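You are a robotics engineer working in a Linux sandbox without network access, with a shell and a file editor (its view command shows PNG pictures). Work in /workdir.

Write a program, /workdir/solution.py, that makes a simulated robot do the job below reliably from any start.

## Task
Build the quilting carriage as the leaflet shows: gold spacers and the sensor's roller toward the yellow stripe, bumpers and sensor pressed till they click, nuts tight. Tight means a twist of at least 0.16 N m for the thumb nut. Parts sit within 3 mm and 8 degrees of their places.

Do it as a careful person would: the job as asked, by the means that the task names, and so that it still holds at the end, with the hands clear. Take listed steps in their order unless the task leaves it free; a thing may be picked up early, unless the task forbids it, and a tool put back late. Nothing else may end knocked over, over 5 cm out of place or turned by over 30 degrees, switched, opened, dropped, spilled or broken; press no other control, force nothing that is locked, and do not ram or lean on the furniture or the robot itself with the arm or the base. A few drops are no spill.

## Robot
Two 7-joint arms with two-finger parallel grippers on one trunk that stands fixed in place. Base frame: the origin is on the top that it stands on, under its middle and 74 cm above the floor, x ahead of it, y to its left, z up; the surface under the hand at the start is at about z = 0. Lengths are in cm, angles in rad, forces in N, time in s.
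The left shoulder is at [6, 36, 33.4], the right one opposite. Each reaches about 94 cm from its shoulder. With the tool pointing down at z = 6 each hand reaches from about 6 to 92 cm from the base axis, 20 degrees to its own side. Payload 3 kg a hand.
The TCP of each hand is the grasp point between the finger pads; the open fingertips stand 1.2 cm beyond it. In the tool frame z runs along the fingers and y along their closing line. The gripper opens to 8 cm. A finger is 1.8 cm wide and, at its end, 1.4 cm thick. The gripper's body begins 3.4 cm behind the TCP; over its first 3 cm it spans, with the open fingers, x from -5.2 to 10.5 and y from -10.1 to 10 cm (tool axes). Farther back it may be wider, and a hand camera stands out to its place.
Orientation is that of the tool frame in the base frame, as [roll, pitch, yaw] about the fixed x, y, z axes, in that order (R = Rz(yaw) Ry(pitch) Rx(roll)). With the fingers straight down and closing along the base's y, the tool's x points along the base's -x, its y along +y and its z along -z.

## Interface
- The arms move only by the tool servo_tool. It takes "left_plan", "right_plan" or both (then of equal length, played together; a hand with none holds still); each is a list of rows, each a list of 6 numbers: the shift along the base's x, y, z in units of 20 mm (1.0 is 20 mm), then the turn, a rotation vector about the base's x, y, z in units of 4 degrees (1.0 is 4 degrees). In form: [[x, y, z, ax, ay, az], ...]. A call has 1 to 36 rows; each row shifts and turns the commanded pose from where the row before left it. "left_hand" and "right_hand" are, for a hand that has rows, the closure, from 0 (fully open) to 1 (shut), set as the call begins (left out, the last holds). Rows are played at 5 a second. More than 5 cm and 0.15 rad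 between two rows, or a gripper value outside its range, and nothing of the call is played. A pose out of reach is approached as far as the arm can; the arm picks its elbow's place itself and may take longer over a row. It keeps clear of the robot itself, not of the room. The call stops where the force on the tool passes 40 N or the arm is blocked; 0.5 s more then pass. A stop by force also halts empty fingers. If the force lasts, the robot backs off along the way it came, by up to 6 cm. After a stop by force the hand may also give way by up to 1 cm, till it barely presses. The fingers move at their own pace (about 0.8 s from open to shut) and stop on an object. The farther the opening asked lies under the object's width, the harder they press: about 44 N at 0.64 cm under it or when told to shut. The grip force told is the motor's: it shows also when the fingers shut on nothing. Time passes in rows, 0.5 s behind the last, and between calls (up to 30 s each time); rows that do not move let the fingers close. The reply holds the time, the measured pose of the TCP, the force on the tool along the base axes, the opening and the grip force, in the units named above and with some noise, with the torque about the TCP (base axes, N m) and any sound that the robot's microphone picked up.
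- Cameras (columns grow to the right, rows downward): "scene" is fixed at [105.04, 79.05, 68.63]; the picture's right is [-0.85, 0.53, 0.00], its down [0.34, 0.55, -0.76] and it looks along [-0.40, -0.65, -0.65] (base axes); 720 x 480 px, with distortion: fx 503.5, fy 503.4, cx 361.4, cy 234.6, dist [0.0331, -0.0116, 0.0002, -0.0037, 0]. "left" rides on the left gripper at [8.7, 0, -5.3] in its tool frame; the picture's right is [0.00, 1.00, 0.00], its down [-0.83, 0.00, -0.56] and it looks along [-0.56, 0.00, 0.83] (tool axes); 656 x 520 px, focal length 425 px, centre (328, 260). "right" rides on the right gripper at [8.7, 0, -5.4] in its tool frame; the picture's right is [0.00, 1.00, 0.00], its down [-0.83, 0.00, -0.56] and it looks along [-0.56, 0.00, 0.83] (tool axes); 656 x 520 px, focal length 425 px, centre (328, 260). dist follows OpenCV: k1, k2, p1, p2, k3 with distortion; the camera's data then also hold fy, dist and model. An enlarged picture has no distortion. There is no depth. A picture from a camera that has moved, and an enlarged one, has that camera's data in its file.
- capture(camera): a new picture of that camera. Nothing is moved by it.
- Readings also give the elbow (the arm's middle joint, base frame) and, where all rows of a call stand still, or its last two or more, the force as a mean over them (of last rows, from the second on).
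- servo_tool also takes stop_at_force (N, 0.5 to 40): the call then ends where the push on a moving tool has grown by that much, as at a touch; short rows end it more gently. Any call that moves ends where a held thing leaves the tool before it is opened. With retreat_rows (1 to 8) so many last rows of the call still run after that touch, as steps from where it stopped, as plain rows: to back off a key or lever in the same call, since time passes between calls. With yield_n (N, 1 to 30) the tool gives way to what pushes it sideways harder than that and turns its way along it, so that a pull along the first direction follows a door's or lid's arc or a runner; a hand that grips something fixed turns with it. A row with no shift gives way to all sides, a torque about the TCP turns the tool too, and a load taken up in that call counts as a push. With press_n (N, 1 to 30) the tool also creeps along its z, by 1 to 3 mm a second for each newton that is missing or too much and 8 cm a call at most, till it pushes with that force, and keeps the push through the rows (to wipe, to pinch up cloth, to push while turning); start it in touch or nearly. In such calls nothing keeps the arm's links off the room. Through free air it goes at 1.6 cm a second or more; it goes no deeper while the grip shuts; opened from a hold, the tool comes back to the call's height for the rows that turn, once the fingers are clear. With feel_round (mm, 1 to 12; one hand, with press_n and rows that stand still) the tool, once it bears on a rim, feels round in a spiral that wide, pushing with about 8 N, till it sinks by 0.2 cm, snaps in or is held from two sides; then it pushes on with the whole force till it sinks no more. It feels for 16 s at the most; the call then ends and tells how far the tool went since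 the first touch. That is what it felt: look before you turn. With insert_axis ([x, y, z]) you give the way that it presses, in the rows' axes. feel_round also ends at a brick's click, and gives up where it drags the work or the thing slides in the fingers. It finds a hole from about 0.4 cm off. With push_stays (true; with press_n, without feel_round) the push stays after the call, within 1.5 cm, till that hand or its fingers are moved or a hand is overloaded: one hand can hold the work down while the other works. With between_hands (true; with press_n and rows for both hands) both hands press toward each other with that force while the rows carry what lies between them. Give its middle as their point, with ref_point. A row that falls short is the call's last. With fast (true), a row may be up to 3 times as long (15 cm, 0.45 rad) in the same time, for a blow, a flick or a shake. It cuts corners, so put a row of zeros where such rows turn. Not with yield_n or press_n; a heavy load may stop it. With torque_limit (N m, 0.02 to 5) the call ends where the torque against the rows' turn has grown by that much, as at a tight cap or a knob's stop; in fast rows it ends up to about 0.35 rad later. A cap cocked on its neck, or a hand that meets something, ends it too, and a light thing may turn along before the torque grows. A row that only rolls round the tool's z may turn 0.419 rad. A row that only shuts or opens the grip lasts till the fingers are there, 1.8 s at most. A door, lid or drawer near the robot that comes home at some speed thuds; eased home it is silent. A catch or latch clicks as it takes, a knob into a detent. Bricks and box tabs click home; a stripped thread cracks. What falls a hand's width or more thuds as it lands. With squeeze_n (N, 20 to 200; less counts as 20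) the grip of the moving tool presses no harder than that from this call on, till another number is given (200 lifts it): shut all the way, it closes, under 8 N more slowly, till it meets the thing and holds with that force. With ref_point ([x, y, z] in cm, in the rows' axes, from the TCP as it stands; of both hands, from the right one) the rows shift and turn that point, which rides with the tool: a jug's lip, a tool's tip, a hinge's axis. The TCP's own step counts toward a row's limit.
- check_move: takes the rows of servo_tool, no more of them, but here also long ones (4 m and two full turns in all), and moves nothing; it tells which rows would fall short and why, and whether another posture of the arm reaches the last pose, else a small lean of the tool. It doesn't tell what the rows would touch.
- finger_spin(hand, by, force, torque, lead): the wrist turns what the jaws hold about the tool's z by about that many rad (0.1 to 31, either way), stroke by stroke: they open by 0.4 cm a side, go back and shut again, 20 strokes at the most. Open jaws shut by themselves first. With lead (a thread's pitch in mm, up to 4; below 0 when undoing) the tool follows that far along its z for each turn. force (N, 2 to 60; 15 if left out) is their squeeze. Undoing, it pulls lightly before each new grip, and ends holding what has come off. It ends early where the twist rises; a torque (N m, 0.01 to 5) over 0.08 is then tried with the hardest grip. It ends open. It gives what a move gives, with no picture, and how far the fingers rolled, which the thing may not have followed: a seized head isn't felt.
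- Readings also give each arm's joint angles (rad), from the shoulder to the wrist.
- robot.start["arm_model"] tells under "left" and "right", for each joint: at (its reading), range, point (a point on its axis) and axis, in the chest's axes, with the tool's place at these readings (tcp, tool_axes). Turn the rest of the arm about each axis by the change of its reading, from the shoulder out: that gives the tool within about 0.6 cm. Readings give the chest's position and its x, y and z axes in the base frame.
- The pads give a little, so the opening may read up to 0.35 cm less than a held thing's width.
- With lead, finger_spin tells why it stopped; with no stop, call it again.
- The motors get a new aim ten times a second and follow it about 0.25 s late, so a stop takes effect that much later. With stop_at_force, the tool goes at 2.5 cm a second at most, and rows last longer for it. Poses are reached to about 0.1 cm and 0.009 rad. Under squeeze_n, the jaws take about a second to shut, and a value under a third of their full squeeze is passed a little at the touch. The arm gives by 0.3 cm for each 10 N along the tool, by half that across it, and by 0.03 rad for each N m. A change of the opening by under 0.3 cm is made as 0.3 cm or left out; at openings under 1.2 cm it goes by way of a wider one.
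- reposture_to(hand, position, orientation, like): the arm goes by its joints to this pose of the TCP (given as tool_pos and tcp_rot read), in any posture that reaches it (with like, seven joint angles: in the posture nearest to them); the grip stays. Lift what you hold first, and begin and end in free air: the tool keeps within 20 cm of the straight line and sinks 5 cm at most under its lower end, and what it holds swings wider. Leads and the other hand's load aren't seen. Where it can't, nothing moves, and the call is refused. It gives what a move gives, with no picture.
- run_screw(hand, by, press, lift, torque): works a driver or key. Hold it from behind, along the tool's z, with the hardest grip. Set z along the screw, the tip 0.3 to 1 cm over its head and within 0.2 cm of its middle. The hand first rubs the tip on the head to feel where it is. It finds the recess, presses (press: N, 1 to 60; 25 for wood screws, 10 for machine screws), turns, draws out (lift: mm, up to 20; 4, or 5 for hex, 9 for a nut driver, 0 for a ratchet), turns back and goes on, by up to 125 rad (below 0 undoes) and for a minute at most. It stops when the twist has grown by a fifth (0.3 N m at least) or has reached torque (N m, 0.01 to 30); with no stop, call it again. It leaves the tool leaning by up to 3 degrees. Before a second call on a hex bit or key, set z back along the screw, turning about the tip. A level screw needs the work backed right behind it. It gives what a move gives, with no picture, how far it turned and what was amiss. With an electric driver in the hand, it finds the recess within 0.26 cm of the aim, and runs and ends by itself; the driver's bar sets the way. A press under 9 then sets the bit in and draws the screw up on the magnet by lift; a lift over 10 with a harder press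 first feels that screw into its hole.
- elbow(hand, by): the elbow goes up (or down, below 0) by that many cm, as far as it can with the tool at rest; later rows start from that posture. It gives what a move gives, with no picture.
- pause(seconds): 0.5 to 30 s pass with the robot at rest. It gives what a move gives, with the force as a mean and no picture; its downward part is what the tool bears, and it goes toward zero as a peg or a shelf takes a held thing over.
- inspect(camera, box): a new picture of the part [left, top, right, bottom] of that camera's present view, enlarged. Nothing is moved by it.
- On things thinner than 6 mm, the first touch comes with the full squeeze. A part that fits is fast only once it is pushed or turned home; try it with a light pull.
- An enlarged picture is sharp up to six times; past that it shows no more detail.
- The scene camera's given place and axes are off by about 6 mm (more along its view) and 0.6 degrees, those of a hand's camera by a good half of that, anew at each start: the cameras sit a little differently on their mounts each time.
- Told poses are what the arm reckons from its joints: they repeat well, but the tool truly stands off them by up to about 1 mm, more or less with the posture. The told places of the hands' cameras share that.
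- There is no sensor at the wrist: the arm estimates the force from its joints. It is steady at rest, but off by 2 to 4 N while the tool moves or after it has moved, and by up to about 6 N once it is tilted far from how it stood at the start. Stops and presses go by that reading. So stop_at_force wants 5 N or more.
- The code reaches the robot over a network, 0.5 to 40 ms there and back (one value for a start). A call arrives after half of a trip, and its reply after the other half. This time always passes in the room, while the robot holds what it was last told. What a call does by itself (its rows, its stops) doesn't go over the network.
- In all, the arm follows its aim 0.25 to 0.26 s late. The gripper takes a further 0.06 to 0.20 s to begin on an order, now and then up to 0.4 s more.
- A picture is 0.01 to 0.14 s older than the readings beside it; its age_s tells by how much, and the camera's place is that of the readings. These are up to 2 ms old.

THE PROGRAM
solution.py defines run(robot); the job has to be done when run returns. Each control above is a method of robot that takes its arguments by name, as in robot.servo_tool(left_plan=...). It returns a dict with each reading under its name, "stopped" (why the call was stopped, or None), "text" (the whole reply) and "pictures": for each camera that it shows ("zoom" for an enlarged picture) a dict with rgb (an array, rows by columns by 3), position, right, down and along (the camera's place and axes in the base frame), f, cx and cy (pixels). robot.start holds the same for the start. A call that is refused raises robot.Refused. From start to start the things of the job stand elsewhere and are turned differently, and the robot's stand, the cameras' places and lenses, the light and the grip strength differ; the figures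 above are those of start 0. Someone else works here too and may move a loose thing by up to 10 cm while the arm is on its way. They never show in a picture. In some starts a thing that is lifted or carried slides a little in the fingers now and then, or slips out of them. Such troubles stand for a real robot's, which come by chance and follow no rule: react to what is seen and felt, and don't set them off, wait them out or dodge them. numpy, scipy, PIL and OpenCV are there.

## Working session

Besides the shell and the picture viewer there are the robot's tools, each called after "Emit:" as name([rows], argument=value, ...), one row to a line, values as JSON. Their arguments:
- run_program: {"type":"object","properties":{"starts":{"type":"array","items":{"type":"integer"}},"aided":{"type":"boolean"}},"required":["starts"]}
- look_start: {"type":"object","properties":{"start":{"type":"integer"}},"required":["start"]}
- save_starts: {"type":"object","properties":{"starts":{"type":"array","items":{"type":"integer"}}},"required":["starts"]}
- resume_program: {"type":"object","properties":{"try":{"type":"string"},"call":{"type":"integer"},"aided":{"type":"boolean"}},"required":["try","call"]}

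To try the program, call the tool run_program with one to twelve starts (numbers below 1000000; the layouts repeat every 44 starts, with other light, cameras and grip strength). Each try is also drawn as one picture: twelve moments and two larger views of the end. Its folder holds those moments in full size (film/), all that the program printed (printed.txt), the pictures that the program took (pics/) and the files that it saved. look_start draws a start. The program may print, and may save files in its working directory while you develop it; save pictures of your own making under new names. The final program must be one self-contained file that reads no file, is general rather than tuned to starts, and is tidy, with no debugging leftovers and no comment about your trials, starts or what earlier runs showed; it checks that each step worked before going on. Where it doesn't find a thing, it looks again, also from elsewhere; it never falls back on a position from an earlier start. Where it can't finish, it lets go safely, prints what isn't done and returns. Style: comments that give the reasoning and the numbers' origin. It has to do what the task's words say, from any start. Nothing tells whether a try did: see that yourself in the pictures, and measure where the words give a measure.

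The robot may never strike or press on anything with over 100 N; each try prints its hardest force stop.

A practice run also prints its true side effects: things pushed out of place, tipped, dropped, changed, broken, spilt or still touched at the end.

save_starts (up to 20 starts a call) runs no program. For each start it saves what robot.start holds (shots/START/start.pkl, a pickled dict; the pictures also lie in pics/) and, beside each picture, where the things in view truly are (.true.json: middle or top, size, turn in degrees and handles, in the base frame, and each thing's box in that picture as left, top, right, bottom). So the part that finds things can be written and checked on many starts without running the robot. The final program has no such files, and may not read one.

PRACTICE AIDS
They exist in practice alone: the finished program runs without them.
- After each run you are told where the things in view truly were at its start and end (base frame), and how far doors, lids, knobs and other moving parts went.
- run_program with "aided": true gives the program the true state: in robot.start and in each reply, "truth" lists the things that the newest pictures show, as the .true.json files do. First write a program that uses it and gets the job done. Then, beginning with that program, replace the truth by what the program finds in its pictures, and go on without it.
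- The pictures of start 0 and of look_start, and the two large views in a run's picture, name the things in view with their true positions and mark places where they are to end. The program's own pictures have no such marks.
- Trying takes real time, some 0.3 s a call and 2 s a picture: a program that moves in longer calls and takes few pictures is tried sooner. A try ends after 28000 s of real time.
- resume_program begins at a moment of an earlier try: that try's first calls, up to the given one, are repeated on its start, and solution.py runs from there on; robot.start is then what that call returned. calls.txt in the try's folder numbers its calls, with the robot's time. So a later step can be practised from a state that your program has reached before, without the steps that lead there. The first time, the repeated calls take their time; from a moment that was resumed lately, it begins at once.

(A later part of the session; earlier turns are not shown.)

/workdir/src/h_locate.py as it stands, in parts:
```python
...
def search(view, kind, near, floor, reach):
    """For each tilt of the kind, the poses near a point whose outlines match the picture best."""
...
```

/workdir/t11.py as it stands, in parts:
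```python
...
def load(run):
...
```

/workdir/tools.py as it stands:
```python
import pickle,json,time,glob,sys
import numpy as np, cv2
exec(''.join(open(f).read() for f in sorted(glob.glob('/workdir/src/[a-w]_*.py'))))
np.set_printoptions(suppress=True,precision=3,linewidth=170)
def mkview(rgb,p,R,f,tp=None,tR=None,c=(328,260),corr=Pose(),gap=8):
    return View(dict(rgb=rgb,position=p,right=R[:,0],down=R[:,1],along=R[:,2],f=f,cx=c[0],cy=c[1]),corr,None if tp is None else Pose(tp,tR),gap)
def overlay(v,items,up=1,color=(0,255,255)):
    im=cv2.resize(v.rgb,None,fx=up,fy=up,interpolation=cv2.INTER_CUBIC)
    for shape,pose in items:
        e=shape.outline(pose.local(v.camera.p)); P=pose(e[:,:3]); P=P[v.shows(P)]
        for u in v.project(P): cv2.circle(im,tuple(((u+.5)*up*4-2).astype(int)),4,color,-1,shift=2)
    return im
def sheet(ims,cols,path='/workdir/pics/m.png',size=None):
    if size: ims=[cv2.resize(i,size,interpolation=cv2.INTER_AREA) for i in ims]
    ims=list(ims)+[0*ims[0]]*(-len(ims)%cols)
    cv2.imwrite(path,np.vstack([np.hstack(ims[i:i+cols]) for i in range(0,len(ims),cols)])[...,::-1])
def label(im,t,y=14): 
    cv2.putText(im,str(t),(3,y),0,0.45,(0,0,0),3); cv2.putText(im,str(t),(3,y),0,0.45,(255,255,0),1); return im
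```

View /workdir/pics/m.png

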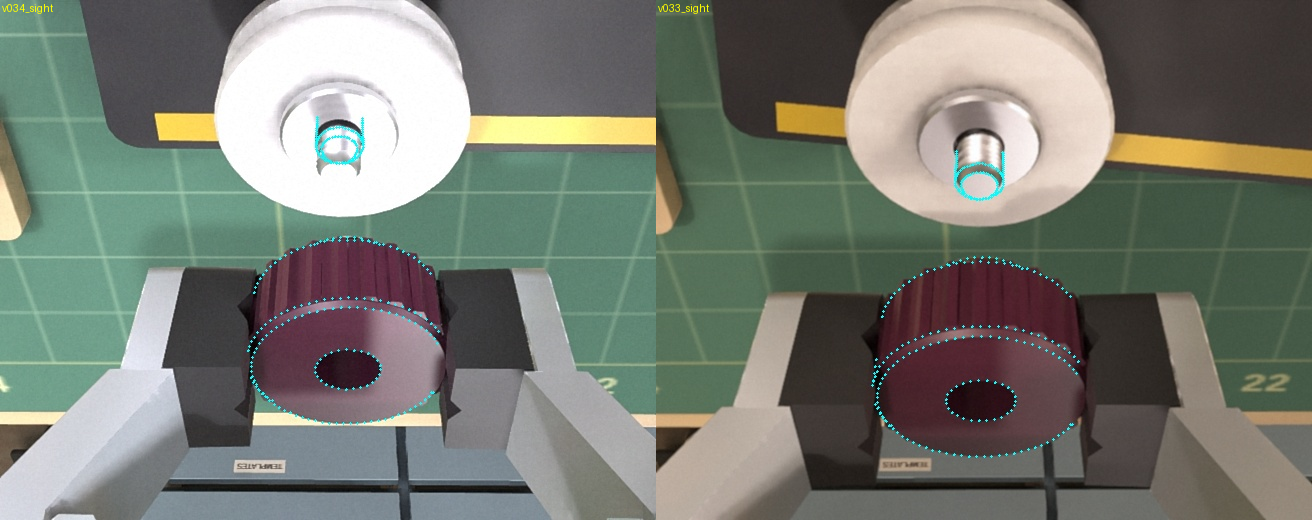

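```bash
cd /workdir && cat src/i_plan.py
```

```text
# ---------------------------------------------------------------- planning grips and places

LEANS = (-33, -25, -15, 0, 15, 30, 42, 51)    # beyond these the camera or the hand's back meets the table
OVER_FLOOR = 0.16          # under the fingertips; the arm's height is good to about 1 mm
DEEPEST = 1.0              # a part's middle may lie this far beyond the TCP and still be on the pads
FLAT_DEPTH = TIP + 0.05    # a washer that lies flat is planned for from here; the fingertips then feel for the floor
SETTLES = 20               # let go within this of level, a part falls level; the first to topple is a nut, at about 35
# How far beyond the TCP a level part is held: the fingertips must clear what it is to be seated on.
DEPTHS = {SENSOR: 0.62, BUMPER: 0.58, GOLD: 0.86, ROUND: 0.86, WHEEL: 0.66, WASHER: 0.9, NUT: 0.6}
STEM_TIP = np.array([0, 0, -BUMPER.below])


class Grip:
    """A way to hold a part: the stance, the opening to come down with, and the part's pose in the tool frame.

    A rough grip is not square to the part, which turns as the fingers close. It serves to get a part into the open.
    """

    def __init__(self, arm, part, stance, width, opening, room, rough):
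        self.arm, self.part, self.stance = arm, part, stance
        self.width, self.opening, self.room, self.rough = width, opening, room, rough
        self.origin = part.pose
        self.held = stance.pose.inverse() @ part.pose

    def pitch(self, lean=0.0):
        """How far the part's axis tips toward the heading when the hand leans by `lean`."""
        axis = Stance(UP, 0, lean).R @ self.held.axis
        pitch = np.degrees(np.arctan2(axis[0], axis[2]))
        return wrap(2 * pitch) / 2 if self.part.kind.two_sided else pitch

    def tilt(self, lean=0.0):
        tilt = Pose(R=Stance(UP, 0, lean).R @ self.held.R).tilt
        return min(tilt, 180 - tilt) if self.part.kind.two_sided else tilt


class Landing:
    """Where a held part is to be let go: the stance, the part's pose once it has settled, and perhaps a hole."""

    def __init__(self, stance, rest, hole=None):
        self.stance, self.rest, self.hole = stance, rest, hole


class Slot:
    """A place for a part: its seat on the plate, and the stud's tip or the holes by which it is sighted."""

    def __init__(self, kind, at, seat):
        self.kind, self.at, self.seat = kind, at, seat
        self.on_stud = kind not in (SENSOR, BUMPER)
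        self.entry = STUD_TOP if self.on_stud else PLATE_TOP
        self.mark = STUD if self.on_stud else holes_shape(0.34, SENSOR_HOLES) if kind is SENSOR else holes_shape(0.44)

    def pose(self, world):
        return world.plate.pose @ Pose([*self.at, self.seat + self.kind.shoulder])

    def __str__(self):
        return f"{self.kind.name} at ({self.at[0]:g}, {self.at[1]:g}) on the plate"


def leaflet_order():
    """The leaflet's steps. Each seat is the top of the part below: 1.2, 1.6 and 0.3 cm thick."""
    slots = [Slot(SENSOR, (0, 0), PLATE_TOP)] + [Slot(BUMPER, at, PLATE_TOP) for at in BUMPER_HOLES]
    slots += [Slot(GOLD if at[0] > 0 else ROUND, at, PLATE_TOP) for at in STUDS]
    return slots + [Slot(kind, at, seat) for kind, seat in ((WHEEL, 2.2), (WASHER, 3.8), (NUT, 4.15)) for at in STUDS]


def stance_room(world, arm, stance, gaps, posts):
    """The least room round the fingers (at each gap) and the hand; below 0 if the stance won't do."""
    if arm.slack(stance) < 0.3:
        return -1.0
    fingers = stance.pose(np.vstack([finger_points(gap) for gap in gaps]))
    room = world.room(fingers, posts, side=0.1)
    return room if room < 0 else min(room, world.hand_room(arm, stance, posts) - 0.15)


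def tip_drop(lean):
    """How far the lowest corner of a finger lies under the TCP."""
    return TIP * np.cos(np.radians(lean)) + 0.9 * abs(np.sin(np.radians(lean)))


def square_lines(part):
    """(yaw, width, point between the pads) for each line along which the fingers close squarely on a part."""
    kind, pose = part.kind, part.pose
    if kind is SENSOR:    # by its ends, or by its faces if it stands on an end
        side, width = (pose.R[:, 1], kind.width) if abs(pose.R[2, 1]) < 0.5 else (pose.axis, 1.7)
        return [(bearing(side) + turn, width, pose.p) for turn in (-90, 90)]
    if min(pose.tilt, 180 - pose.tilt) < 5:
        return [(pose.yaw + turn, kind.width, pose.p) for turn in range(0, 360, kind.period or 15)]
    yaw = bearing(pose.axis)
    # A bumper is taken high on its head, so that leaning fingers clear the board when it is stood up.
    lines = [(yaw + turn, 2 * kind.radius, pose(0.4 * UP * (kind is BUMPER))) for turn in (0, 180)]
    if abs(pose.tilt - 90) < 10:    # on its side, it can also be taken by its ends
        lines += [(yaw + turn, kind.above + kind.below, pose((kind.above - kind.below) / 2 * UP)) for turn in (90, -90)]
    return lines


def rough_lines(part):
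    """The same for any direction, and also a little off the part's middle."""
    lines = []
    for yaw, aside in itertools.product(range(0, 360, 15), (0, -0.4, 0.4)):
        across = (part.kind.shape.hull @ part.pose.R.T) @ heading(yaw + 90)
        middle = part.pose.p + (across.max() + across.min()) / 2 * heading(yaw + 90) + aside * heading(yaw)
        lines.append((yaw, np.ptp(across), middle))
    return lines


def grips(world, part, arms, leans=LEANS, rough=False):
    """All grips on a part that leave room round the hand, each as deep as the things round it allow."""
    kind, posts, found = part.kind, world.posts(ignore=[part]), []
    for arm, (yaw, width, middle), lean in itertools.product(arms, (rough_lines if rough else square_lines)(part), leans):
        # A leaning finger reaches lowest with one corner, so the part is taken toward that corner.
        aside = -0.55 * np.clip(lean / 20, -1, 1)
        for depth in sorted({DEPTHS[kind], 0.75, 0.88, DEEPEST}) + [FLAT_DEPTH] * (kind is WASHER and lean == 0):
            stance = Stance.placing(np.array([aside, 0, depth]), middle, yaw, lean)
            stance.yaw = arm.unwound(stance.p, yaw)
            if depth < DEPTHS[kind] or stance.p[2] - tip_drop(lean) < OVER_FLOOR - 0.03:
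                continue
            rooms = [(stance_room(world, arm, stance, (width, width + play), posts), width + play) for play in (1.2, 0.6)]
            room, opening = rooms[0] if rooms[0][0] > min(0.15, rooms[1][0] - 0.01) else rooms[1]
            if room > 0.1:
                found.append(Grip(arm, part, stance, width, opening, room, rough))
                break
    return found


def finger_room(world, grip):
    """How far (cm, up to 1.5) the open fingers stay from other parts and from studs."""
    fingers = grip.stance.pose(finger_points(grip.opening))
    posts = world.posts(ignore=[grip.part])
    beside = np.hypot(fingers[:, None, 0] - posts[:, 0], fingers[:, None, 1] - posts[:, 1]) - posts[:, 2]
    return min(1.5, np.maximum(beside, fingers[:, None, 2] - posts[:, 3]).min())


def effort(arm, stance):
    """A small cost for far turning, for changing arms and for the ends of the reach."""
    slack = arm.slack(stance)
    return abs(stance.yaw - arm.stance.yaw) / 400 + 0.2 * arm.parked + 0.3 * max(0, 2.5 - slack) + 0.04 * max(0, 8 - slack)


def lean_cost(lean):
    return (lean / (33 if lean < 0 else 51)) ** 4


def grip_cost(world, grip):
    """Deep, upright and central grips with room to spare are the best."""
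    return effort(grip.arm, grip.stance) + lean_cost(grip.stance.lean) + 3 * (grip.held.p[2] - DEPTHS[grip.part.kind]) \
        - 0.5 * finger_room(world, grip) - 2 * min(grip.room, 0.15) + 0.4 * (grip.opening - grip.width < 1) \
        + grip.rough * (abs(grip.held.p[0]) + grip.width / 2)


def stances_over(world, grip, point, leans, yaws, in_part=(0, 0, 0)):
    """(stance, room) for each way to bring a point of the held part to a point of the world."""
    posts, arm, found = world.posts(ignore=[grip.part]), grip.arm, []
    for yaw, lean in itertools.product(yaws, leans):
        stance = Stance.placing(grip.held(in_part), point, yaw, lean)
        stance.yaw = arm.unwound(stance.p, yaw)
        found.append((stance, stance_room(world, arm, stance, (grip.width + 0.9,), posts)))
    return [(stance, room) for stance, room in found if room > 0.08]


def release_height(grip, slot):
    """The TCP's height for letting go. The fingertips stop 1.5 mm over the seat, so a washer falls the last of the way."""
    return max(slot.seat + slot.kind.shoulder + grip.held.p[2] + 0.03, slot.seat + TIP + 0.15)


def mounting_stance(world, grip, slot):
    """The best stance for seating a held part, or None."""
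    arm, seated = grip.arm, slot.pose(world)
    if slot.kind is SENSOR:
        yaws = [seated.yaw - Pose(R=Stance(UP, 0).R @ grip.held.R).yaw]
    else:
        yaws = grip.stance.yaw + np.arange(0, 360, 15)
    # Tried a little high, since the fingers do come close to the plate and to the parts below.
    raised = release_height(grip, slot) + 0.2 - (seated.p[2] + grip.held.p[2])
    options = [(stance, room) for stance, room in stances_over(world, grip, seated.p + raised * UP, (0,), yaws)
               if arm.slack(stance.at_height(10)) > 0.3]

    def cost(option):
        stance, room = option
        twist = stance.yaw - arm.middle_yaw(stance.p)
        # A nut is to get a long first stroke, clockwise.
        return abs(stance.yaw - grip.stance.yaw) / 400 - min(room, 0.4) + (abs(twist - 70) / 100 if slot.kind is NUT else abs(twist) / 600)

    return min(options, key=cost)[0] if options else None


def mounting_plans(world, part, slot, arms):
    """Grips from straight above by which a level part goes onto the plate; they have no landing."""
    point = slot.pose(world).p
    arms = [arm for arm in arms if arm.slack(Stance(point + UP, arm.middle_yaw(point))) > 0]
    if part.level:
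        for grip in sorted(grips(world, part, arms, (0,)), key=lambda grip: grip_cost(world, grip)):
            if (grip.held.p[2] < DEPTHS[part.kind] + 0.2 or part.kind is WASHER) and mounting_stance(world, grip, slot):
                yield grip, None


def hole_landing(world, grip):
    """Stands a held bumper in a spare hole of the holder board. The stem's play lets it right itself from 20 degrees."""
    options = []
    for at in HOLDER_HOLES:
        hole = world.boards[0].pose([*at, HOLDER_TOP])
        others = world.posts(ignore=[grip.part])
        if (np.hypot(*(others[:, :2] - hole[:2]).T) - others[:, 2]).min() < 1.5:
            continue
        leans = [lean for lean in range(-38, 40, 4) if grip.tilt(lean) < 16]
        for stance, room in stances_over(world, grip, hole - 0.4 * UP, leans, range(0, 360, 15), STEM_TIP):
            cost = grip.tilt(stance.lean) / 15 - 2 * min(room, 0.6) + effort(grip.arm, stance)
            options.append((cost, len(options), Landing(stance, Pose(hole + BUMPER.shoulder * UP), hole)))
    return min(options)[2] if options else None


def standing_plans(world, part, arms):
    """Ways to stand a lying bumper up: taken with the hand leaning far one way, put in with it leaning the other."""
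    leans = [lean for lean in (51, 46, 41, 30, 15) if part.pose.tilt - lean < 52]
    steep = [grip for grip in grips(world, part, arms, leans) if grip.tilt(-38) < 16 or grip.tilt(0) < 40]
    for grip in sorted(steep, key=lambda grip: grip.tilt(-33) / 15 - 2 * min(grip.room, 0.3) + effort(grip.arm, grip.stance)):
        landing = hole_landing(world, grip)
        if landing:
            yield grip, landing


def free_spots(world, part, arm, lean):
    """Flat, bare places on the mat or the tray within an arm's reach: the roomiest and handiest first, 5 cm apart."""
    points = world.chart.points(0)[::4, ::4].reshape(-1, 3)
    on_tray = -world.boards[1].outside(points)
    on_mat = np.minimum.reduce([world.bare[::4, ::4].ravel() - 2] + [slab.outside(points) for slab in world.slabs])
    points[on_tray > 0, 2] = TRAY_TOP
    posts = world.posts(ignore=[part])
    others = (np.hypot(points[:, None, 0] - posts[:, 0], points[:, None, 1] - posts[:, 1]) - posts[:, 2]).min(1)
    radius = np.minimum.reduce([np.maximum(on_tray, on_mat), others, world.leaflet_room(points) - 4])
    merit = np.minimum(radius, 6.5) - 0.05 * flat_distance(points.T, world.plate.pose.p) - 0.02 * flat_distance(points.T, part.pose.p)
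    spots = []
    for k in np.argsort(-merit):
        point = points[k]
        if radius[k] > part.kind.radius + 2 and len(spots) < 14 and all(flat_distance(point, other) > 5 for other in spots + [part.pose.p]) \
                and any(arm.slack(Stance(point + 5 * UP, arm.middle_yaw(point) + turn, lean)) > 2 for turn in (-135, -45, 45, 135)):
            spots.append(point)
    return spots


def flat_landings(world, grip, lean):
    """Ways to lay a held part in a free place with the hand at a lean."""
    kind, arm = grip.part.kind, grip.arm
    R = Stance(UP, 0, lean).R
    height = max(kind.shape.lowest(R @ grip.held.R) + 0.05, tip_drop(lean) + OVER_FLOOR + (R @ grip.held.p)[2])
    for point in free_spots(world, grip.part, arm, lean):
        options = stances_over(world, grip, point + height * UP, (lean,), range(0, 360, 30))
        options.sort(key=lambda option: abs(option[0].yaw - grip.stance.yaw) / 400 - 3 * min(option[1], 0.3))
        # Once a round part lies level its yaw is of no account.
        for stance, _ in options[:1 if grip.tilt(lean) < SETTLES and not kind.period else None]:
            rest = stance.R @ grip.held.R
            if grip.tilt(lean) < SETTLES:
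                rest = turn_z(Pose(R=rest).yaw)
            if arm.slack(stance.shifted(5 * UP)) > 0.5:
                yield Landing(stance, Pose(point + kind.shape.lowest(rest) * UP, rest))


def relaying_plans(world, part, arms, suits, rough=False):
    """Ways to lay a part in a free place, turned toward level as far as two leans of the hand allow."""
    options = []
    for grip in grips(world, part, arms, (-25, 0, 20, 40) if rough else LEANS, rough):
        cost = grip_cost(world, grip)
        for lean in [grip.stance.lean] + ([] if rough else list(range(-34, 52, 5))):
            left = grip.tilt(lean)
            # A bumper does not stand without a hole, so it is laid on its side.
            unrest = abs(left - 90) / 15 if part.kind is BUMPER else left / 15 if left < SETTLES else 6 + left / 30
            options.append((cost + lean_cost(lean) + unrest, len(options), grip, lean))
    tried = set()
    for _, _, grip, lean in sorted(options):
        way = (grip.arm.side, round(lean / 15), round(grip.stance.yaw / 90) if part.level else round(grip.pitch(lean) / 30))
        if way not in tried and len(tried) < 12:
            tried.add(way)
            for landing in itertools.islice(flat_landings(world, grip, lean), 60):
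                if rough or suits(landing.rest):
                    yield grip, landing
                    break


def plans(world, part, slot, arms):
    """(grip, landing) pairs that bring a part nearer to its slot, the best first. No slot: just out of the way."""
    def next_plans():
        if part.level:
            return mounting_plans(world, part, slot, arms)
        return standing_plans(world, part, arms if part.kind is BUMPER else [])

    def suits(rest):
        """Whether the next step could be made from there, with room to spare."""
        actual, part.pose = part.pose, rest
        try:
            return not (part.level or part.kind is BUMPER) or any(grip.room > 0.15 for grip, _ in itertools.islice(next_plans(), 3))
        finally:
            part.pose = actual

    if slot is not None:
        yield from next_plans()
        yield from relaying_plans(world, part, arms, suits)
    yield from relaying_plans(world, part, arms, lambda rest: True)
    yield from relaying_plans(world, part, arms, None, rough=True)
```

```bash
cd /workdir && for f in runs/02[13]_start*/log.txt; do awk -v f=$f '/=====/{s=$0} /^sight [0-9]/{print f, $0, "|", s}' $f; done | python3 -c "
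import sys,re,numpy as np
for l in sys.stdin:
    m=re.search(r'sight ([\d.]+) \[(.*?)\]',l); v=np.array(m[2].split(),float)
    if float(m[1])<0.77 or np.hypot(*v[:2])>0.25: print(l.strip()[5:130])
"; sed -n 1,119p src/b_shapes.py
```

```text
021_start11/log.txt sight 0.98 [ 0.28 -0.32  0.  ] | ===== bumper at (0, -11.6) on the plate 116.1 135
021_start11/log.txt sight 0.99 [ 0.37 -0.4  -0.  ] | ===== bumper at (0, -11.6) on the plate 179.9 299
021_start11/log.txt sight 0.98 [ 0.21 -0.51 -0.  ] | ===== bumper at (0, 11.6) on the plate 262.9 537
021_start11/log.txt sight 0.88 [-0.28  0.05 -0.  ] | ===== gold spacer at (5.5, 7.5) on the plate 319.4 697
021_start11/log.txt sight 0.73 [ 0.23  0.04 -0.  ] | ===== wheel at (-5.5, -7.5) on the plate 569.6 1462
021_start20/log.txt sight 0.39 [0.31 0.26 0.  ] | ===== thumb nut at (-5.5, 7.5) on the plate 1006.1 3060
021_start25/log.txt sight 0.73 [-0.   -0.01 -0.  ] | ===== thumb nut at (5.5, 7.5) on the plate 863.6 2022
021_start25/log.txt sight 0.89 [-0.25 -0.18 -0.  ] | ===== thumb nut at (5.5, -7.5) on the plate 1029.5 2684
021_start25/log.txt sight 0.28 [ 0.25  0.03 -0.  ] | ===== thumb nut at (-5.5, -7.5) on the plate 1433.8 3716
021_start3/log.txt sight 0.97 [ 0.4  -0.45  0.  ] | ===== bumper at (0, -11.6) on the plate 112.2 157
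021_start32/log.txt sight 0.76 [-0.03  0.01 -0.  ] | ===== washer at (-5.5, 7.5) on the plate 670.6 1564
021_start32/log.txt sight 0.62 [-0.02  0.04 -0.  ] | ===== thumb nut at (5.5, 7.5) on the plate 719.3 1699
021_start32/log.txt sight 0.79 [-0.53 -0.18 -0.  ] | ===== thumb nut at (5.5, -7.5) on the plate 875.8 2298
021_start32/log.txt sight 0.66 [-0.05  0.04 -0.  ] | ===== thumb nut at (-5.5, 7.5) on the plate 1027.1 2989
021_start32/log.txt sight 0.85 [-0.23  0.25 -0.  ] | ===== thumb nut at (-5.5, -7.5) on the plate 1181.6 3307
021_start44/log.txt sight 0.9 [-0.22 -0.17 -0.  ] | ===== thumb nut at (5.5, -7.5) on the plate 823.9 2266
021_start7/log.txt sight 0.64 [ 0.01 -0.   -0.  ] | ===== wheel at (5.5, 7.5) on the plate 351.2 1022
021_start7/log.txt sight 0.68 [0.05 0.04 0.  ] | ===== wheel at (5.5, -7.5) on the plate 483.4 1123
021_start7/log.txt sight 0.91 [-0.3  -0.07 -0.  ] | ===== thumb nut at (5.5, -7.5) on the plate 911.9 2439
021_start7/log.txt sight 0.53 [-0.52 -0.03  0.  ] | ===== thumb nut at (5.5, -7.5) on the plate 1108.4 3226
023_start11/log.txt sight 0.99 [ 0.05 -0.26 -0.  ] | ===== bumper at (0, -11.6) on the plate 91.9 163
023_start11/log.txt sight 0.99 [ 0.07 -0.35 -0.  ] | ===== bumper at (0, 11.6) on the plate 188.0 330
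023_start11/log.txt sight 0.73 [-0.07 -0.01 -0.  ] | ===== wheel at (5.5, -7.5) on the plate 293.3 483
023_start16/log.txt sight 0.92 [ 0.11  0.27 -0.  ] | ===== bumper at (0, 11.6) on the plate 206.7 381
023_start20/log.txt sight 0.76 [ 0.01  0.01 -0.  ] | ===== washer at (5.5, -7.5) on the plate 399.5 788
023_start24/log.txt sight 0.71 [-0.05 -0.03 -0.  ] | ===== thumb nut at (5.5, -7.5) on the plate 372.1 582
023_start29/log.txt sight 0.69 [-0.03  0.03 -0.  ] | ===== washer at (5.5, -7.5) on the plate 290.7 610
023_start29/log.txt sight 0.6 [-0.62  0.02 -0.  ] | ===== thumb nut at (5.5, -7.5) on the plate 378.9 650
023_start29/log.txt sight 0.6 [-0.01 -0.   -0.  ] | ===== thumb nut at (5.5, -7.5) on the plate 507.8 903
023_start3/log.txt sight 0.72 [-0.09  0.04 -0.  ] | ===== washer at (5.5, -7.5) on the plate 317.4 527
023_start41/log.txt sight 0.71 [-0.08  0.   -0.  ] | ===== washer at (5.5, -7.5) on the plate 331.6 543
# ---------------------------------------------------------------- shapes of the things

class Shape:
    """The edges of a thing in its own frame, with the convex solids that can hide them."""

    def __init__(self, spacing=0.1):
        self.spacing = spacing
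        self.edges = np.zeros((0, 7))    # point, tangent, weight
        self.barrels = []                # round sides, whose outline depends on the eye
        self.solids = []                 # (normals, offsets)
        self.corners = []                # of each solid
        self.hull = np.zeros((0, 3))     # all of those together

    def line(self, a, b, weight=1.0, spacing=None):
        self.edges = np.vstack([self.edges, self._segment(a, b, weight, spacing or self.spacing)])
        return self

    @staticmethod
    def _segment(a, b, weight, spacing):
        a, b = np.array(a, float), np.array(b, float)
        n = max(2, int(np.linalg.norm(b - a) / spacing))
        points = a + (np.arange(n)[:, None] + 0.5) / n * (b - a)
        return np.hstack([points, np.tile(unit(b - a), (n, 1)), np.full((n, 1), weight)])

    def circle(self, r, z, weight=1.0, at=(0, 0)):
        t = np.linspace(0, 2 * np.pi, max(20, int(2 * np.pi * r / self.spacing)), endpoint=False)
        c, s = np.cos(t), np.sin(t)
        ring = np.stack([at[0] + r * c, at[1] + r * s, z + 0 * t, -s, c, 0 * t, weight + 0 * t], 1)
        self.edges = np.vstack([self.edges, ring])
        return self

    def polygon(self, corners, z, weight=1.0, spacing=None):
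        for a, b in zip(corners, np.roll(corners, -1, 0)):
            self.line([*a, z], [*b, z], weight, spacing)
        return self

    def prism(self, corners, z0, z1):
        """A solid over an anticlockwise polygon."""
        corners = np.array(corners, float)
        side = unit(np.roll(corners, -1, 0) - corners)
        normals = np.vstack([np.stack([side[:, 1], -side[:, 0], 0 * side[:, 0]], 1), UP, -UP])
        self.solids.append((normals, np.r_[(normals[:-2, :2] * corners).sum(1), z1, -z0]))
        self.corners.append(np.vstack([np.c_[corners, np.full(len(corners), z)] for z in (z0, z1)]))
        self.hull = np.vstack(self.corners)
        return self

    def cylinder(self, r, z0, z1, weight=1.0, at=(0, 0)):
        if weight:
            self.barrels.append((np.array(at, float), r, z0, z1, weight))
        return self.prism(regular(r, 24) + at, z0, z1)

    def hides(self, points, eye):
        """Which points lie behind a solid. Solids are shrunk by 0.1 mm, lest they hide their own edges."""
        hidden = np.zeros(len(points), bool)
        for normals, offsets in self.solids:
            room = offsets - 0.01 - points @ normals.T
            rate = (eye - points) @ normals.T
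            t = room / np.where(np.abs(rate) < 1e-9, 1e-9, rate)
            enter = np.where(rate < -1e-9, t, 0).max(1)
            leave = np.where(rate >= -1e-9, t, 1).min(1)
            hidden |= leave > np.maximum(enter, 0)
        return hidden

    def outline(self, eye, every=1):
        """The edge samples seen from an eye given in the thing's frame."""
        parts = [self.edges]
        for at, r, z0, z1, weight in self.barrels:
            to_eye = eye[:2] - at
            if np.linalg.norm(to_eye) > 1.5 * r:
                for sign in (-1, 1):
                    t = np.arctan2(to_eye[1], to_eye[0]) + sign * np.arccos(r / np.linalg.norm(to_eye))
                    xy = at + r * np.array([np.cos(t), np.sin(t)])
                    parts.append(self._segment([*xy, z0], [*xy, z1], weight, self.spacing))
        edges = np.vstack(parts)[::every]
        return edges[~self.hides(edges[:, :3], eye)]

    def lowest(self, R):
        """How far the thing reaches below its origin when it is turned by R."""
        return -(self.hull @ R[2]).min()


def regular(r, n):
    t = np.arange(n) * 2 * np.pi / n
    return r * np.stack([np.cos(t), np.sin(t)], 1)


def rectangle(x0, x1, y0, y1):
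    return np.array([[x0, y0], [x1, y0], [x1, y1], [x0, y1]], float)


# All sizes were measured in enlarged pictures. The plate's frame lies on the table under its
# middle, with x toward the yellow stripe.
PLATE_HALF = (8.5, 13.0)
PLATE_TOP = 1.0
STUD_TOP = 5.1
PITCH = 0.125       # the studs are M8
NUT_START = 0.17    # a nut slips this far over a stud's chamfer before the thread takes
STUDS = np.array([[5.5, 7.5], [5.5, -7.5], [-5.5, 7.5], [-5.5, -7.5]])    # the stripe's pair first
BUMPER_HOLES = np.array([[0.0, -11.6], [0.0, 11.6]])
SENSOR_HOLES = np.array([[0.0, -1.2], [0.0, 1.2]])
STRIPE = (7.38, 8.22, -11.8, 11.8)

# The holder board carries the washers on pegs and has spare holes that take a bumper's stem.
HOLDER_HALF, HOLDER_TOP = (11.5, 10.0), 1.2
HOLDER_HOLES = np.array([[2.8, 5.7], [8.4, 5.7]])
PEGS, PEG_TOP = np.array([[-8.4, -6.9], [-2.8, -6.9], [2.8, -6.9], [8.4, -6.9]]), 2.0
TRAY_HALF, TRAY_TOP = (11.5, 10.5), 0.8


def holes_shape(r, places=((0, 0),)):
    shape = Shape(0.05)
    for at in places:
        shape.circle(r, 0, at=at)
    return shape


def board_shape(half, top, holes=()):
    shape = Shape(0.1).polygon(rectangle(-half[0], half[0], -half[1], half[1]), top, spacing=0.6)
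    for at in holes:
```

```bash
cd /workdir && cat src/f_world.py; grep -h "nut touch" runs/0*/log.txt | awk '{print $NF}' | tr -d ']' | sort -n | uniq -c
```

```text
# ---------------------------------------------------------------- what is on the table

def box_points(x, y, z, step):
    """Points on a box's faces, no more than `step` apart."""
    axes = [np.linspace(a, b, int(np.ceil((b - a) / step)) + 1) for a, b in (x, y, z)]
    grid = np.stack(np.meshgrid(*axes, indexing="ij"), -1).reshape(-1, 3)
    return grid[((grid == grid.min(0)) | (grid == grid.max(0))).any(1)]


# A finger is 1.8 cm wide, 1.4 cm thick at the end and thicker farther back.
FINGER = np.vstack([box_points((-0.9, 0.9), (0, 1.4), (-1.0, TIP - 0.03), 0.6),
                    box_points((-1.1, 1.1), (0.7, 2.6), (-3.4, -1.6), 1.1)])


def finger_points(gap):
    """Both fingers in the tool frame."""
    finger = FINGER + [0, gap / 2, 0]
    return np.vstack([finger, finger * [1, -1, 1]])


# The hand's underside, found by leaning it and lowering it till it touched: body, back, camera, wrist.
HAND_POINTS = np.vstack([box_points((-3.2, 3.2), (-10.2, 10.2), (-3.4, -3.4), 1.3),
                         box_points((-5.3, -5.3), (-10.2, 10.2), (-9, -4.4), 1.6),
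                         box_points((3.2, 3.2), (-10.2, 10.2), (-9, -5), 2.1),
                         box_points((4.6, 9.8), (-4, 4), (-5.0, -5.0), 1.35),
                         box_points((10.6, 10.6), (-4, 4), (-9, -6), 1.6),
                         np.c_[regular(5.6, 12), np.full(12, -12)], np.c_[regular(5.6, 12), np.full(12, -18)]])
LINK_RADII = np.array([6.5, 6.5, 7, 8, 9, 8, 7.5, 7])    # round Arm.links; the elbow is the thickest

# The leaflet is an A3 sheet that leans back at 60 degrees; its frame lies in the middle of its lower edge.
LEAFLET_HALF, LEAFLET_TOP, LEAFLET_DEPTH, LEAFLET_FOOT = 21.0, 26.0, 15.0, 19.0
LEAFLET_FACE = np.array([np.sin(np.pi / 3), 0, np.cos(np.pi / 3)])


class Slab:
    """A board or the plate."""

    def __init__(self, pose, half, top):
        self.pose, self.half, self.top = pose, np.array(half), top

    def outside(self, points):
        """How far points lie outside its outline; below 0 inside."""
        over = np.abs((np.asarray(points)[..., :2] - self.pose.p[:2]) @ self.pose.R[:2, :2]) - self.half
        return np.linalg.norm(np.maximum(over, 0), axis=-1) + np.minimum(over.max(-1), 0)


class Part:
    """A loose part: first only a spot of its colour, later a measured pose."""

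    def __init__(self, kind, pose, score=1.0, doubtful=False, located=False):
        self.kind, self.pose, self.score = kind, pose, score
        self.doubtful, self.located = doubtful, located

    @property
    def level(self):
        return self.located and self.pose.tilt < 4

    def posts(self):
        """Upright cylinders (x, y, radius, top) that cover it."""
        kind, pose = self.kind, self.pose
        if not self.located:
            return [[*pose.p[:2], kind.radius + 0.3, pose.p[2] + kind.above + 0.6]]
        hull = pose(kind.shape.hull)
        if kind is SENSOR:
            return [[*pose(at)[:2], r, hull[:, 2].max()] for at, r in (([0, -1, 0], 1.9), ([0, 1, 0], 1.9), ([2.6, 0, 0], 1.1))]
        return [[*pose.p[:2], np.linalg.norm(hull[:, :2] - pose.p[:2], axis=1).max(), hull[:, 2].max()]]


class World:
    def __init__(self, plate):
        self.plate = Slab(plate, PLATE_HALF, PLATE_TOP)
        self.boards = []                            # the holder board and the tray
        self.leaflet = plate @ Pose([-15, 0, 0])    # nearer than it can stand, till it has been seen
        self.parts = []                             # loose ones
        self.fitted = []                            # those on the plate
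        self.bumps = []                             # posts for unknown things that the fingers have met
        self.chart = self.bare = self.cloth = None  # maps of the open mat and of the quilt

    @property
    def slabs(self):
        return self.boards + [self.plate]

    def on_plate(self, xy, z):
        return self.plate.pose([*xy, z])

    def move_plate(self, pose):
        for part in self.fitted:
            part.pose = pose @ self.plate.pose.inverse() @ part.pose
        self.plate.pose = pose

    def floors_near(self, point, reach, kind):
        """The levels that the lowest point of a part within `reach` of a point may rest on."""
        outside = [(slab.outside(point), slab.top) for slab in self.slabs]
        levels = {top for distance, top in outside if distance < reach}
        if all(distance > -reach for distance, _ in outside):
            levels.add(0.0)
        if kind is WASHER and any(flat_distance(point, peg) < reach for peg in self.pegs()):
            levels.add(PEG_TOP)
        for at in STUDS:
            stud = self.on_plate(at, 0)
            if flat_distance(point, stud) < reach:    # on what is stacked there, or as a nut on the stud's tip
                levels |= {max([PLATE_TOP] + [part.pose.p[2] + part.kind.above for part in self.fitted if flat_distance(part.pose.p, stud) < 1])}
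                levels |= {STUD_TOP - NUT_START} if kind is NUT else set()
        if kind.shoulder < kind.below:    # its stem or pegs may stand in holes
            levels |= {top + kind.shoulder - kind.below for top in levels if top >= PLATE_TOP}
        return sorted(levels)

    def stripe(self):
        """The corners of the plate's yellow stripe and 2.5 mm round it, in short pieces."""
        x0, x1, y0, y1 = STRIPE
        return [self.plate.pose(np.c_[rectangle(x0 - 0.25, x1 + 0.25, y - 0.25, y + 2.25), [PLATE_TOP] * 4]) for y in np.linspace(y0, y1 - 2, 12)]

    def pegs(self):
        return [self.boards[0].pose([*at, PEG_TOP]) for at in PEGS] if self.boards else []

    def posts(self, ignore=()):
        studs = [[*self.on_plate(at, 0)[:2], 0.45, STUD_TOP] for at in STUDS]
        pegs = [[*peg[:2], 0.65, PEG_TOP + 0.3] for peg in self.pegs() if all(flat_distance(peg, part.pose.p) > 1 for part in ignore)]
        parts = [part for part in self.parts + self.fitted if part not in ignore and not part.doubtful]
        return np.array(studs + pegs + self.bumps + [post for part in parts for post in part.posts()])

    def leaflet_sheet(self):
        """The corners of the leaflet's sheet, in tiles."""
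        slope = np.array([-LEAFLET_DEPTH, 0, LEAFLET_TOP])
        return [self.leaflet([(a + i) / 4 * slope + [0, (b + j) / 3 * LEAFLET_HALF, 0] for i in (0, 1) for j in (0, 1)])
                for a in range(4) for b in range(-3, 3)]

    def leaflet_room(self, points):
        q = self.leaflet.local(points)
        return np.maximum.reduce([q @ LEAFLET_FACE, np.abs(q[..., 1]) - LEAFLET_HALF,
                                  q[..., 2] - LEAFLET_TOP, -LEAFLET_FOOT - q[..., 0]])

    def room(self, points, posts, side=0.15):
        """The least room that points (..., n, 3) have over or beside the things on the table.

        Things count as solid down to the table, so room here means room all the way up too.
        `side` is the doubt about where their sides are.
        """
        z = points[..., 2]
        room = self.leaflet_room(points) - 0.8
        for slab in self.slabs:
            room = np.minimum(room, np.maximum(slab.outside(points) - side, z - slab.top))
        low, high = points.reshape(-1, 3).min(0), points.reshape(-1, 3).max(0)
        for x, y, r, top in posts:
            if top > low[2] - 2 and low[0] - r - 2 < x < high[0] + r + 2 and low[1] - r - 2 < y < high[1] + r + 2:
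                beside = np.hypot(points[..., 0] - x, points[..., 1] - y) - r - side
                room = np.minimum(room, np.maximum(beside, z - top - 0.1))
        return room.min(-1)

    def hand_room(self, arm, stance, posts):
        """The room round the hand's body, the camera and the arm."""
        hand, links = stance.pose(HAND_POINTS), arm.links(stance)
        if self.cloth is not None:
            cells = np.clip(self.chart.cell(hand), 0, np.array(self.cloth.shape) - 1)
            hand[:, 2] -= 1.0 * self.cloth[cells[:, 0], cells[:, 1]]    # the quilt is under 1 cm thick
        return min(self.room(hand, posts, side=0.7), hand[:, 2].min(),
                   (self.leaflet_room(links) - LINK_RADII).min(), links[0, 2] - LINK_RADII[0] - 3)

    def route(self, arm, goal, carried=()):
        """Stances that take the hand to a goal: up, across and down, as low as is clear. None if there are none."""
        start, posts = arm.stance, self.posts(ignore=carried)
        fingers = np.vstack([finger_points(arm.gap), box_points((-2.4, 2.4), (-2.4, 2.4), (0, 2.3), 1.2)[:None if carried else 0]])

        def margin(stance):
            """The room beyond what travel wants: 1 cm round the hand and 0.5 cm round the fingers."""
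            return min(arm.slack(stance) + 0.3, self.hand_room(arm, stance, posts) - min(1.0, stance.p[2] / 10),
                       self.room(stance.pose(fingers), posts) - 0.5)

        # At 9 cm a held part clears the finished stacks, which are 5.8 cm high.
        near = flat_distance(start.p, goal.p) < 3 and np.hypot(goal.yaw - start.yaw, goal.lean - start.lean) < 25
        for height in (0, 9, 14, 20, 28, 36)[0 if near else 1:]:
            a, b = start.at_height(max(start.p[2], height)), goal.at_height(max(goal.p[2], height))
            if arm.slack(b) < -0.3:
                break
            # Beside the leaflet the ends of the way are tight at any height; the rest need not be roomier than they.
            needed = max(-0.9, min(0, margin(a) - 0.05, margin(b) - 0.05)) if height > 9 else 0
            middle = a.toward(b, 0.5)
            out, ahead = unit((middle.p - arm.shoulder) * [1, 1, 0]), 10 * self.leaflet.R[:, 0]
            for way in ([], [middle.shifted(14 * out)], [middle.shifted(-8 * out)],
                        [a.shifted(ahead)], [b.shifted(ahead)], [a.shifted(ahead), b.shifted(ahead)]):
                path = [a] + way + [b]
                if all(margin(step) > needed for step in steps_along(path, 2.5, 15)[:-1]) and arm.can_follow(path + [goal]):
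                    return path + [goal]
        return None
      2 -0.21
      3 -0.19
      1 -0.18835787574609242
      7 -0.18
      6 -0.17
      4 -0.16
      1 -0.1532059753440853
      1 -0.15084282736276133
      5 -0.15
      2 -0.14
      1 -0.12
      1 -0.05
      2 
      1 0.06
      1 0.69
```

```bash
cd /workdir && cat src/c_view.py; cat t11.py; python3 -c "
import pickle;s=pickle.load(open('shots/42/start.pkl','rb'));print(s['arm_model']['right'])"
```

```text
# ---------------------------------------------------------------- pictures and outline fitting

class View:
    """A picture with its camera's pose (axes: right, down, along) and, for a hand camera, the tool's."""

    def __init__(self, picture, correction=Pose(), tool=None, gap=8.0, mat=None):
        self.rgb = np.ascontiguousarray(picture["rgb"], np.uint8)
        axes = np.stack([picture["right"], picture["down"], picture["along"]], 1)
        self.told = Pose(picture["position"], Rotation.from_matrix(axes).as_matrix())
        self.camera = self.told @ correction
        self.f = picture["f"]
        self.centre = np.array([picture["cx"], picture["cy"]])
        if picture.get("dist") is not None:
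            lens = np.array([[self.f, 0, self.centre[0]], [0, picture["fy"], self.centre[1]], [0, 0, 1]])
            self.rgb = cv2.undistort(self.rgb, lens, np.array(picture["dist"], float))
        self.tool = tool
        self.fingers = Shape()
        if tool is not None:
            for y0, y1 in ((gap / 2 - 0.05, gap / 2 + 3), (-gap / 2 - 3, -gap / 2 + 0.05)):
                self.fingers.prism(rectangle(-1.2, 1.2, y0, y1), -4, 1.35)
        self.smooth = cv2.GaussianBlur(self.rgb.astype(np.float32), (0, 0), 1.0)
        self.masked = np.zeros(self.rgb.shape[:2], np.uint8)    # known things, to be left out of charts
        self.ground = None                                      # where it shows bare ground, once that is asked
        self.mat = mat_colour(self.rgb) if mat is None else mat

    def project(self, points):
        c = self.camera.local(points)
        return self.centre + self.f * c[..., :2] / np.maximum(c[..., 2:], 1e-3)

    def on_level(self, pixel, z):
        """Where the ray through a pixel meets the level z."""
        ray = self.camera.R @ np.r_[(np.asarray(pixel) - self.centre) / self.f, 1]
        return self.camera.p + ray * (z - self.camera.p[2]) / ray[2]

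    def scale(self, point):
        """Pixels to the cm at a point."""
        return self.f / max(self.camera.local(point)[2], 1e-3)

    def shows(self, points, border=3):
        uv = self.project(points)
        seen = ((uv > border) & (uv < np.array(self.rgb.shape[1::-1]) - 1 - border)).all(1)
        if self.tool is not None:
            seen &= ~self.fingers.hides(self.tool.local(points), self.tool.local(self.camera.p))
        return seen

    def silhouette(self, solids):
        """A mask of convex solids, each given by its corners."""
        mask = np.zeros(self.rgb.shape[:2], np.uint8)
        for corners in solids:
            if self.camera.local(corners)[:, 2].min() > 1:
                cv2.fillConvexPoly(mask, cv2.convexHull(self.project(corners).round().astype(np.int32)), 1)
        return mask

    def sample(self, image, uv):
        uv = uv.astype(np.float32)
        return cv2.remap(image, uv[..., 0], uv[..., 1], cv2.INTER_LINEAR, borderMode=cv2.BORDER_REPLICATE)


def match_edges(view, shape, pose, reach):
    """Looks for an edge across each visible sample of the outline, up to `reach` cm to either side.

    Gives the samples (own frame), their normals in the picture, the pixels found, the samples'
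    weights and how clear each edge is (0 to 1).
    """
    edges = shape.outline(pose.local(view.camera.p))
    edges = edges[view.shows(pose(edges[:, :3]))]
    if not len(edges):
        return np.zeros((0, 3)), np.zeros((0, 2)), np.zeros((0, 2)), np.zeros(0), np.zeros(0)
    uv = view.project(pose(edges[:, :3]))
    along = unit(view.project(pose(edges[:, :3] + 0.01 * edges[:, 3:6])) - uv)
    normal = along[:, ::-1] * [1, -1]
    span = max(2.0, reach * view.scale(pose.p))
    steps = np.arange(-np.ceil(span) - 2, np.ceil(span) + 2.5)
    across = uv[:, None] + steps[None, :, None] * normal[:, None]
    profile = sum(view.sample(view.smooth, across + k * along[:, None]) for k in (-1.5, 0, 1.5)) / 3
    slope = np.linalg.norm(profile[:, 2:] - profile[:, :-2], axis=2) / 2
    slope /= profile.mean((1, 2))[:, None] + 20    # relative to the brightness, so that shade does not weaken an edge
    inner, steps = slope[:, 1:-1], steps[2:-2]
    peak = (inner >= slope[:, :-2]) & (inner > slope[:, 2:])
    best = (peak * np.sqrt(inner) * np.exp(-(steps / span) ** 2)).argmax(1)
    rows = np.arange(len(uv))
    a, b, c = (slope[rows, best + k] for k in range(3))
    offset = steps[best] + np.clip((a - c) / (2 * np.minimum(a - 2 * b + c, -1e-9)), -0.5, 0.5)
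    # Grain and wood fibres give slopes of up to 0.015 a pixel, the parts' edges 0.04 and more.
    clear = peak[rows, best] * np.clip((b - 0.012) / 0.03, 0, 1)
    return edges[:, :3], normal, uv + offset[:, None] * normal, edges[:, 6], clear


def edge_support(views, shape, pose):
    """The share of the visible outline that lies on an edge of the pictures."""
    hit = total = 0.0
    for view in views:
        points, normal, found, weight, clear = match_edges(view, shape, pose, 0.04)
        miss = ((found - view.project(pose(points))) * normal).sum(1) / max(1.0, 0.035 * view.scale(pose.p))
        hit += (weight * clear * np.exp(-0.5 * miss ** 2)).sum()
        total += weight.sum()
    return hit / max(total, 10.0)


def fit_pose(views, shape, pose, play, floor=None, reaches=(0.2, 0.15, 0.1, 0.07, 0.05, 0.04, 0.03), frame=np.eye(3)):
    """Draws a pose onto the pictures' edges.

    `play` is how far the start may be off: three shifts (cm) and three turns (degrees) in the axes
    of `frame`. With `floor`, the thing's lowest point is taken to rest at that level.
    """
    sigma = np.r_[play[:3], np.radians(play[3:])]
    prior = np.kron(np.eye(2), frame.T) / sigma[:, None]
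    start = pose
    for reach in reaches:
        drift = np.r_[pose.p - start.p, Rotation.from_matrix(pose.R @ start.R.T).as_rotvec()]
        rows, misses = [prior], [-prior @ drift]
        for view in views:
            points, normal, found, weight, clear = match_edges(view, shape, pose, reach)
            world = pose(points)
            c = view.camera.local(world)
            slope = np.c_[normal, -(normal * c[:, :2]).sum(1) / c[:, 2]] * view.f / c[:, 2:] @ view.camera.R.T
            miss = ((found - view.project(world)) * normal).sum(1)
            scale = view.scale(pose.p)
            trust = np.sqrt(weight * clear / (1 + (miss / max(0.8, 0.4 * reach * scale)) ** 2) ** 2)
            trust /= max(1.0, 0.04 * scale)    # one sample is good to about a pixel or 0.4 mm
            rows.append(np.c_[slope, np.cross(world - pose.p, slope)] * trust[:, None])
            misses.append(miss * trust)
        if floor is not None:
            rows.append(np.array([[0, 0, 1, 0, 0, 0]]) / 0.02)
            misses.append([(floor + shape.lowest(pose.R) - pose.p[2]) / 0.02])
        step = np.linalg.lstsq(np.vstack(rows), np.concatenate(misses), rcond=None)[0]
        pose = Pose(pose.p + step[:3], spin(step[3:]) @ pose.R)
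    return pose


class Chart:
    """A level of the world as a picture from straight above: rows run along x, columns along y."""

    def __init__(self, low, high, per_cm):
        self.low, self.per_cm = np.array(low[:2], float), per_cm
        axes = [np.arange(low[k], high[k], 1 / per_cm) for k in (0, 1)]
        self.xy = np.stack(np.meshgrid(*axes, indexing="ij"), -1)

    def points(self, z):
        return np.dstack([self.xy, np.full(self.xy.shape[:2], z)])

    def draw(self, view, z):
        """The view's colours at level z, and where it shows that level."""
        points = self.points(z)
        blur = 0.4 * view.scale(points.mean((0, 1))) / self.per_cm
        image = view.rgb.astype(np.float32)
        if 0.6 < blur < 8:
            image = cv2.GaussianBlur(image, (0, 0), blur)
        uv = view.project(points)
        seen = view.shows(points.reshape(-1, 3)).reshape(points.shape[:2])
        return view.sample(image, uv), seen & (view.sample(view.masked, uv) == 0)

    def cell(self, point):
        return np.round((np.asarray(point)[..., :2] - self.low) * self.per_cm).astype(int)

    def point(self, cell, z=0.0):
        return np.r_[self.low + np.asarray(cell) / self.per_cm, z]


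from tools import *
import re,os
def log(*a): pass
def load(run):
    d='/workdir/runs/'+run; L=open(d+'/log.txt').read().split('\n')
    cal=[np.array(re.findall(r'-?\d+\.\d*',l.split(']')[0]),float) for l in L if l.startswith('calib')]
    cal={'right':cal[0],'left':cal[1]}
    js=sorted(glob.glob(d+'/pics/*.json'),key=lambda f:int(os.path.basename(f).split('_')[0]))
    def view(f,side,mat=None,gap=8):
        p=json.load(open(f)); p['rgb']=cv2.imread(f[:-4]+'png')[...,::-1]
        p['position']=np.array(p['position'])-cal[side][8]*UP
        v=View(p,Pose(cal[side][:3]),None,gap,mat)
        mount=Pose(CAMERA_AT,np.array([[0,1,0],[-.827,0,-.562],[-.562,0,.827]]).T)
        return View(p,Pose(cal[side][:3]),v.told@mount.inverse(),gap,mat)
    zs=[f for f in js if 'zoom' in f]; first=js.index(zs[0])
    wide=[(f,'left' if 'left' in f else 'right') for f in js[3:first]]
    tour=[view(f,s) for f,s in wide[-8:]]
    mats={s:np.median([view(f,s).mat for f,t in wide if t==s][:5],0) for s in cal}
    x=cal['left']; w=World(Pose([x[6],x[7],0],turn_z(x[9])))
    w.boards=[find_board(tour,w,HOLDER,HOLDER_HALF,HOLDER_TOP,1),find_board(tour,w,TRAY,TRAY_HALF,TRAY_TOP,-1)]
    looks=[]; side='left'; gap=8
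    for i,l in enumerate(L):
        if re.match(r'   [lr] \d',l): side='left' if l[3]=='l' else 'right'; gap=float(l.split('gap')[1].split()[0])
        m=re.match(r'look (.*?) (-?\d\.\d+) \[(.*)\] (\d+) (\d)',l)
        if m:
            n=int(L[i+1].strip()[2:-1])
            looks.append(dict(n=n,kind=[k for k in KINDS if k.name==m[1]][0],score=float(m[2]),p=np.array(m[3].split(),float),tilt=int(m[4]),views=int(m[5]),view=lambda n=n,side=side,gap=gap:view(zs[n-1],side,mats[side],gap)))
    return w,looks
if __name__=='__main__':
    ims=[]
    for arg in sys.argv[1:]:
        run,*ns=arg.split(','); w,looks=load(run)
        for l in looks:
            if (ns and str(l['n']) not in ns): continue
            v=l['view'](); near=v.on_level((328,260),min(l['p'][2],2.3))
            t=time.time(); s,p=locate([v],l['kind'],near,w,1.6)
            bad=np.linalg.norm(p.p-l['p'])>0.3 or abs(p.tilt-l['tilt'])>8 or s<l['score']-0.12
            if ns or bad:
                print(run,l['n'],l['kind'].name,'was',l['score'],l['p'],l['tilt'],l['views'],'now',round(s,2),p.p.round(2),round(p.tilt),round(time.time()-t,1),flush=True)
                ims.append(label(overlay(v,[(l['kind'].shape,p)]),f"{run} {l['n']} {s:.2f}"))
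    sheet(ims[:20],4,size=(328,260))
{'at': [0.31311, 0.15551, 0.07732, 1.89909, -0.01344, 1.08734, 0.39636], 'range': [[-2.86234, 2.86234], [-1.72788, 1.72788], [-2.86234, 2.86234], [0.10472, 3.03687], [-2.86234, 2.86234], [-0.57596, 3.12414], [-3.64774, 2.07694]], 'point': [[6.0, -36.0, 0.0], [6.0, -36.0, 0.0], [10.66, -34.49, 31.22], [18.19, -31.38, 29.95], [53.14, -16.9, 19.4], [53.14, -16.9, 19.4], [61.26, -13.5, 8.7]], 'axis': [[0.0, 0.0, 1.0], [-0.308, 0.9514, 0.0], [0.1474, 0.0477, 0.9879], [-0.3797, 0.925, 0.012], [0.817, 0.3414, -0.4648], [-0.3856, 0.9227, 0.0001], [0.0001, 0.0001, -1.0]], 'slides': [False, False, False, False, False, False, False], 'tcp': [61.27, -13.5, -1.3], 'tool_axes': [[-1.0, 0.0006, -0.0001], [0.0006, 1.0, 0.0001], [0.0001, 0.0001, -1.0]]}
```

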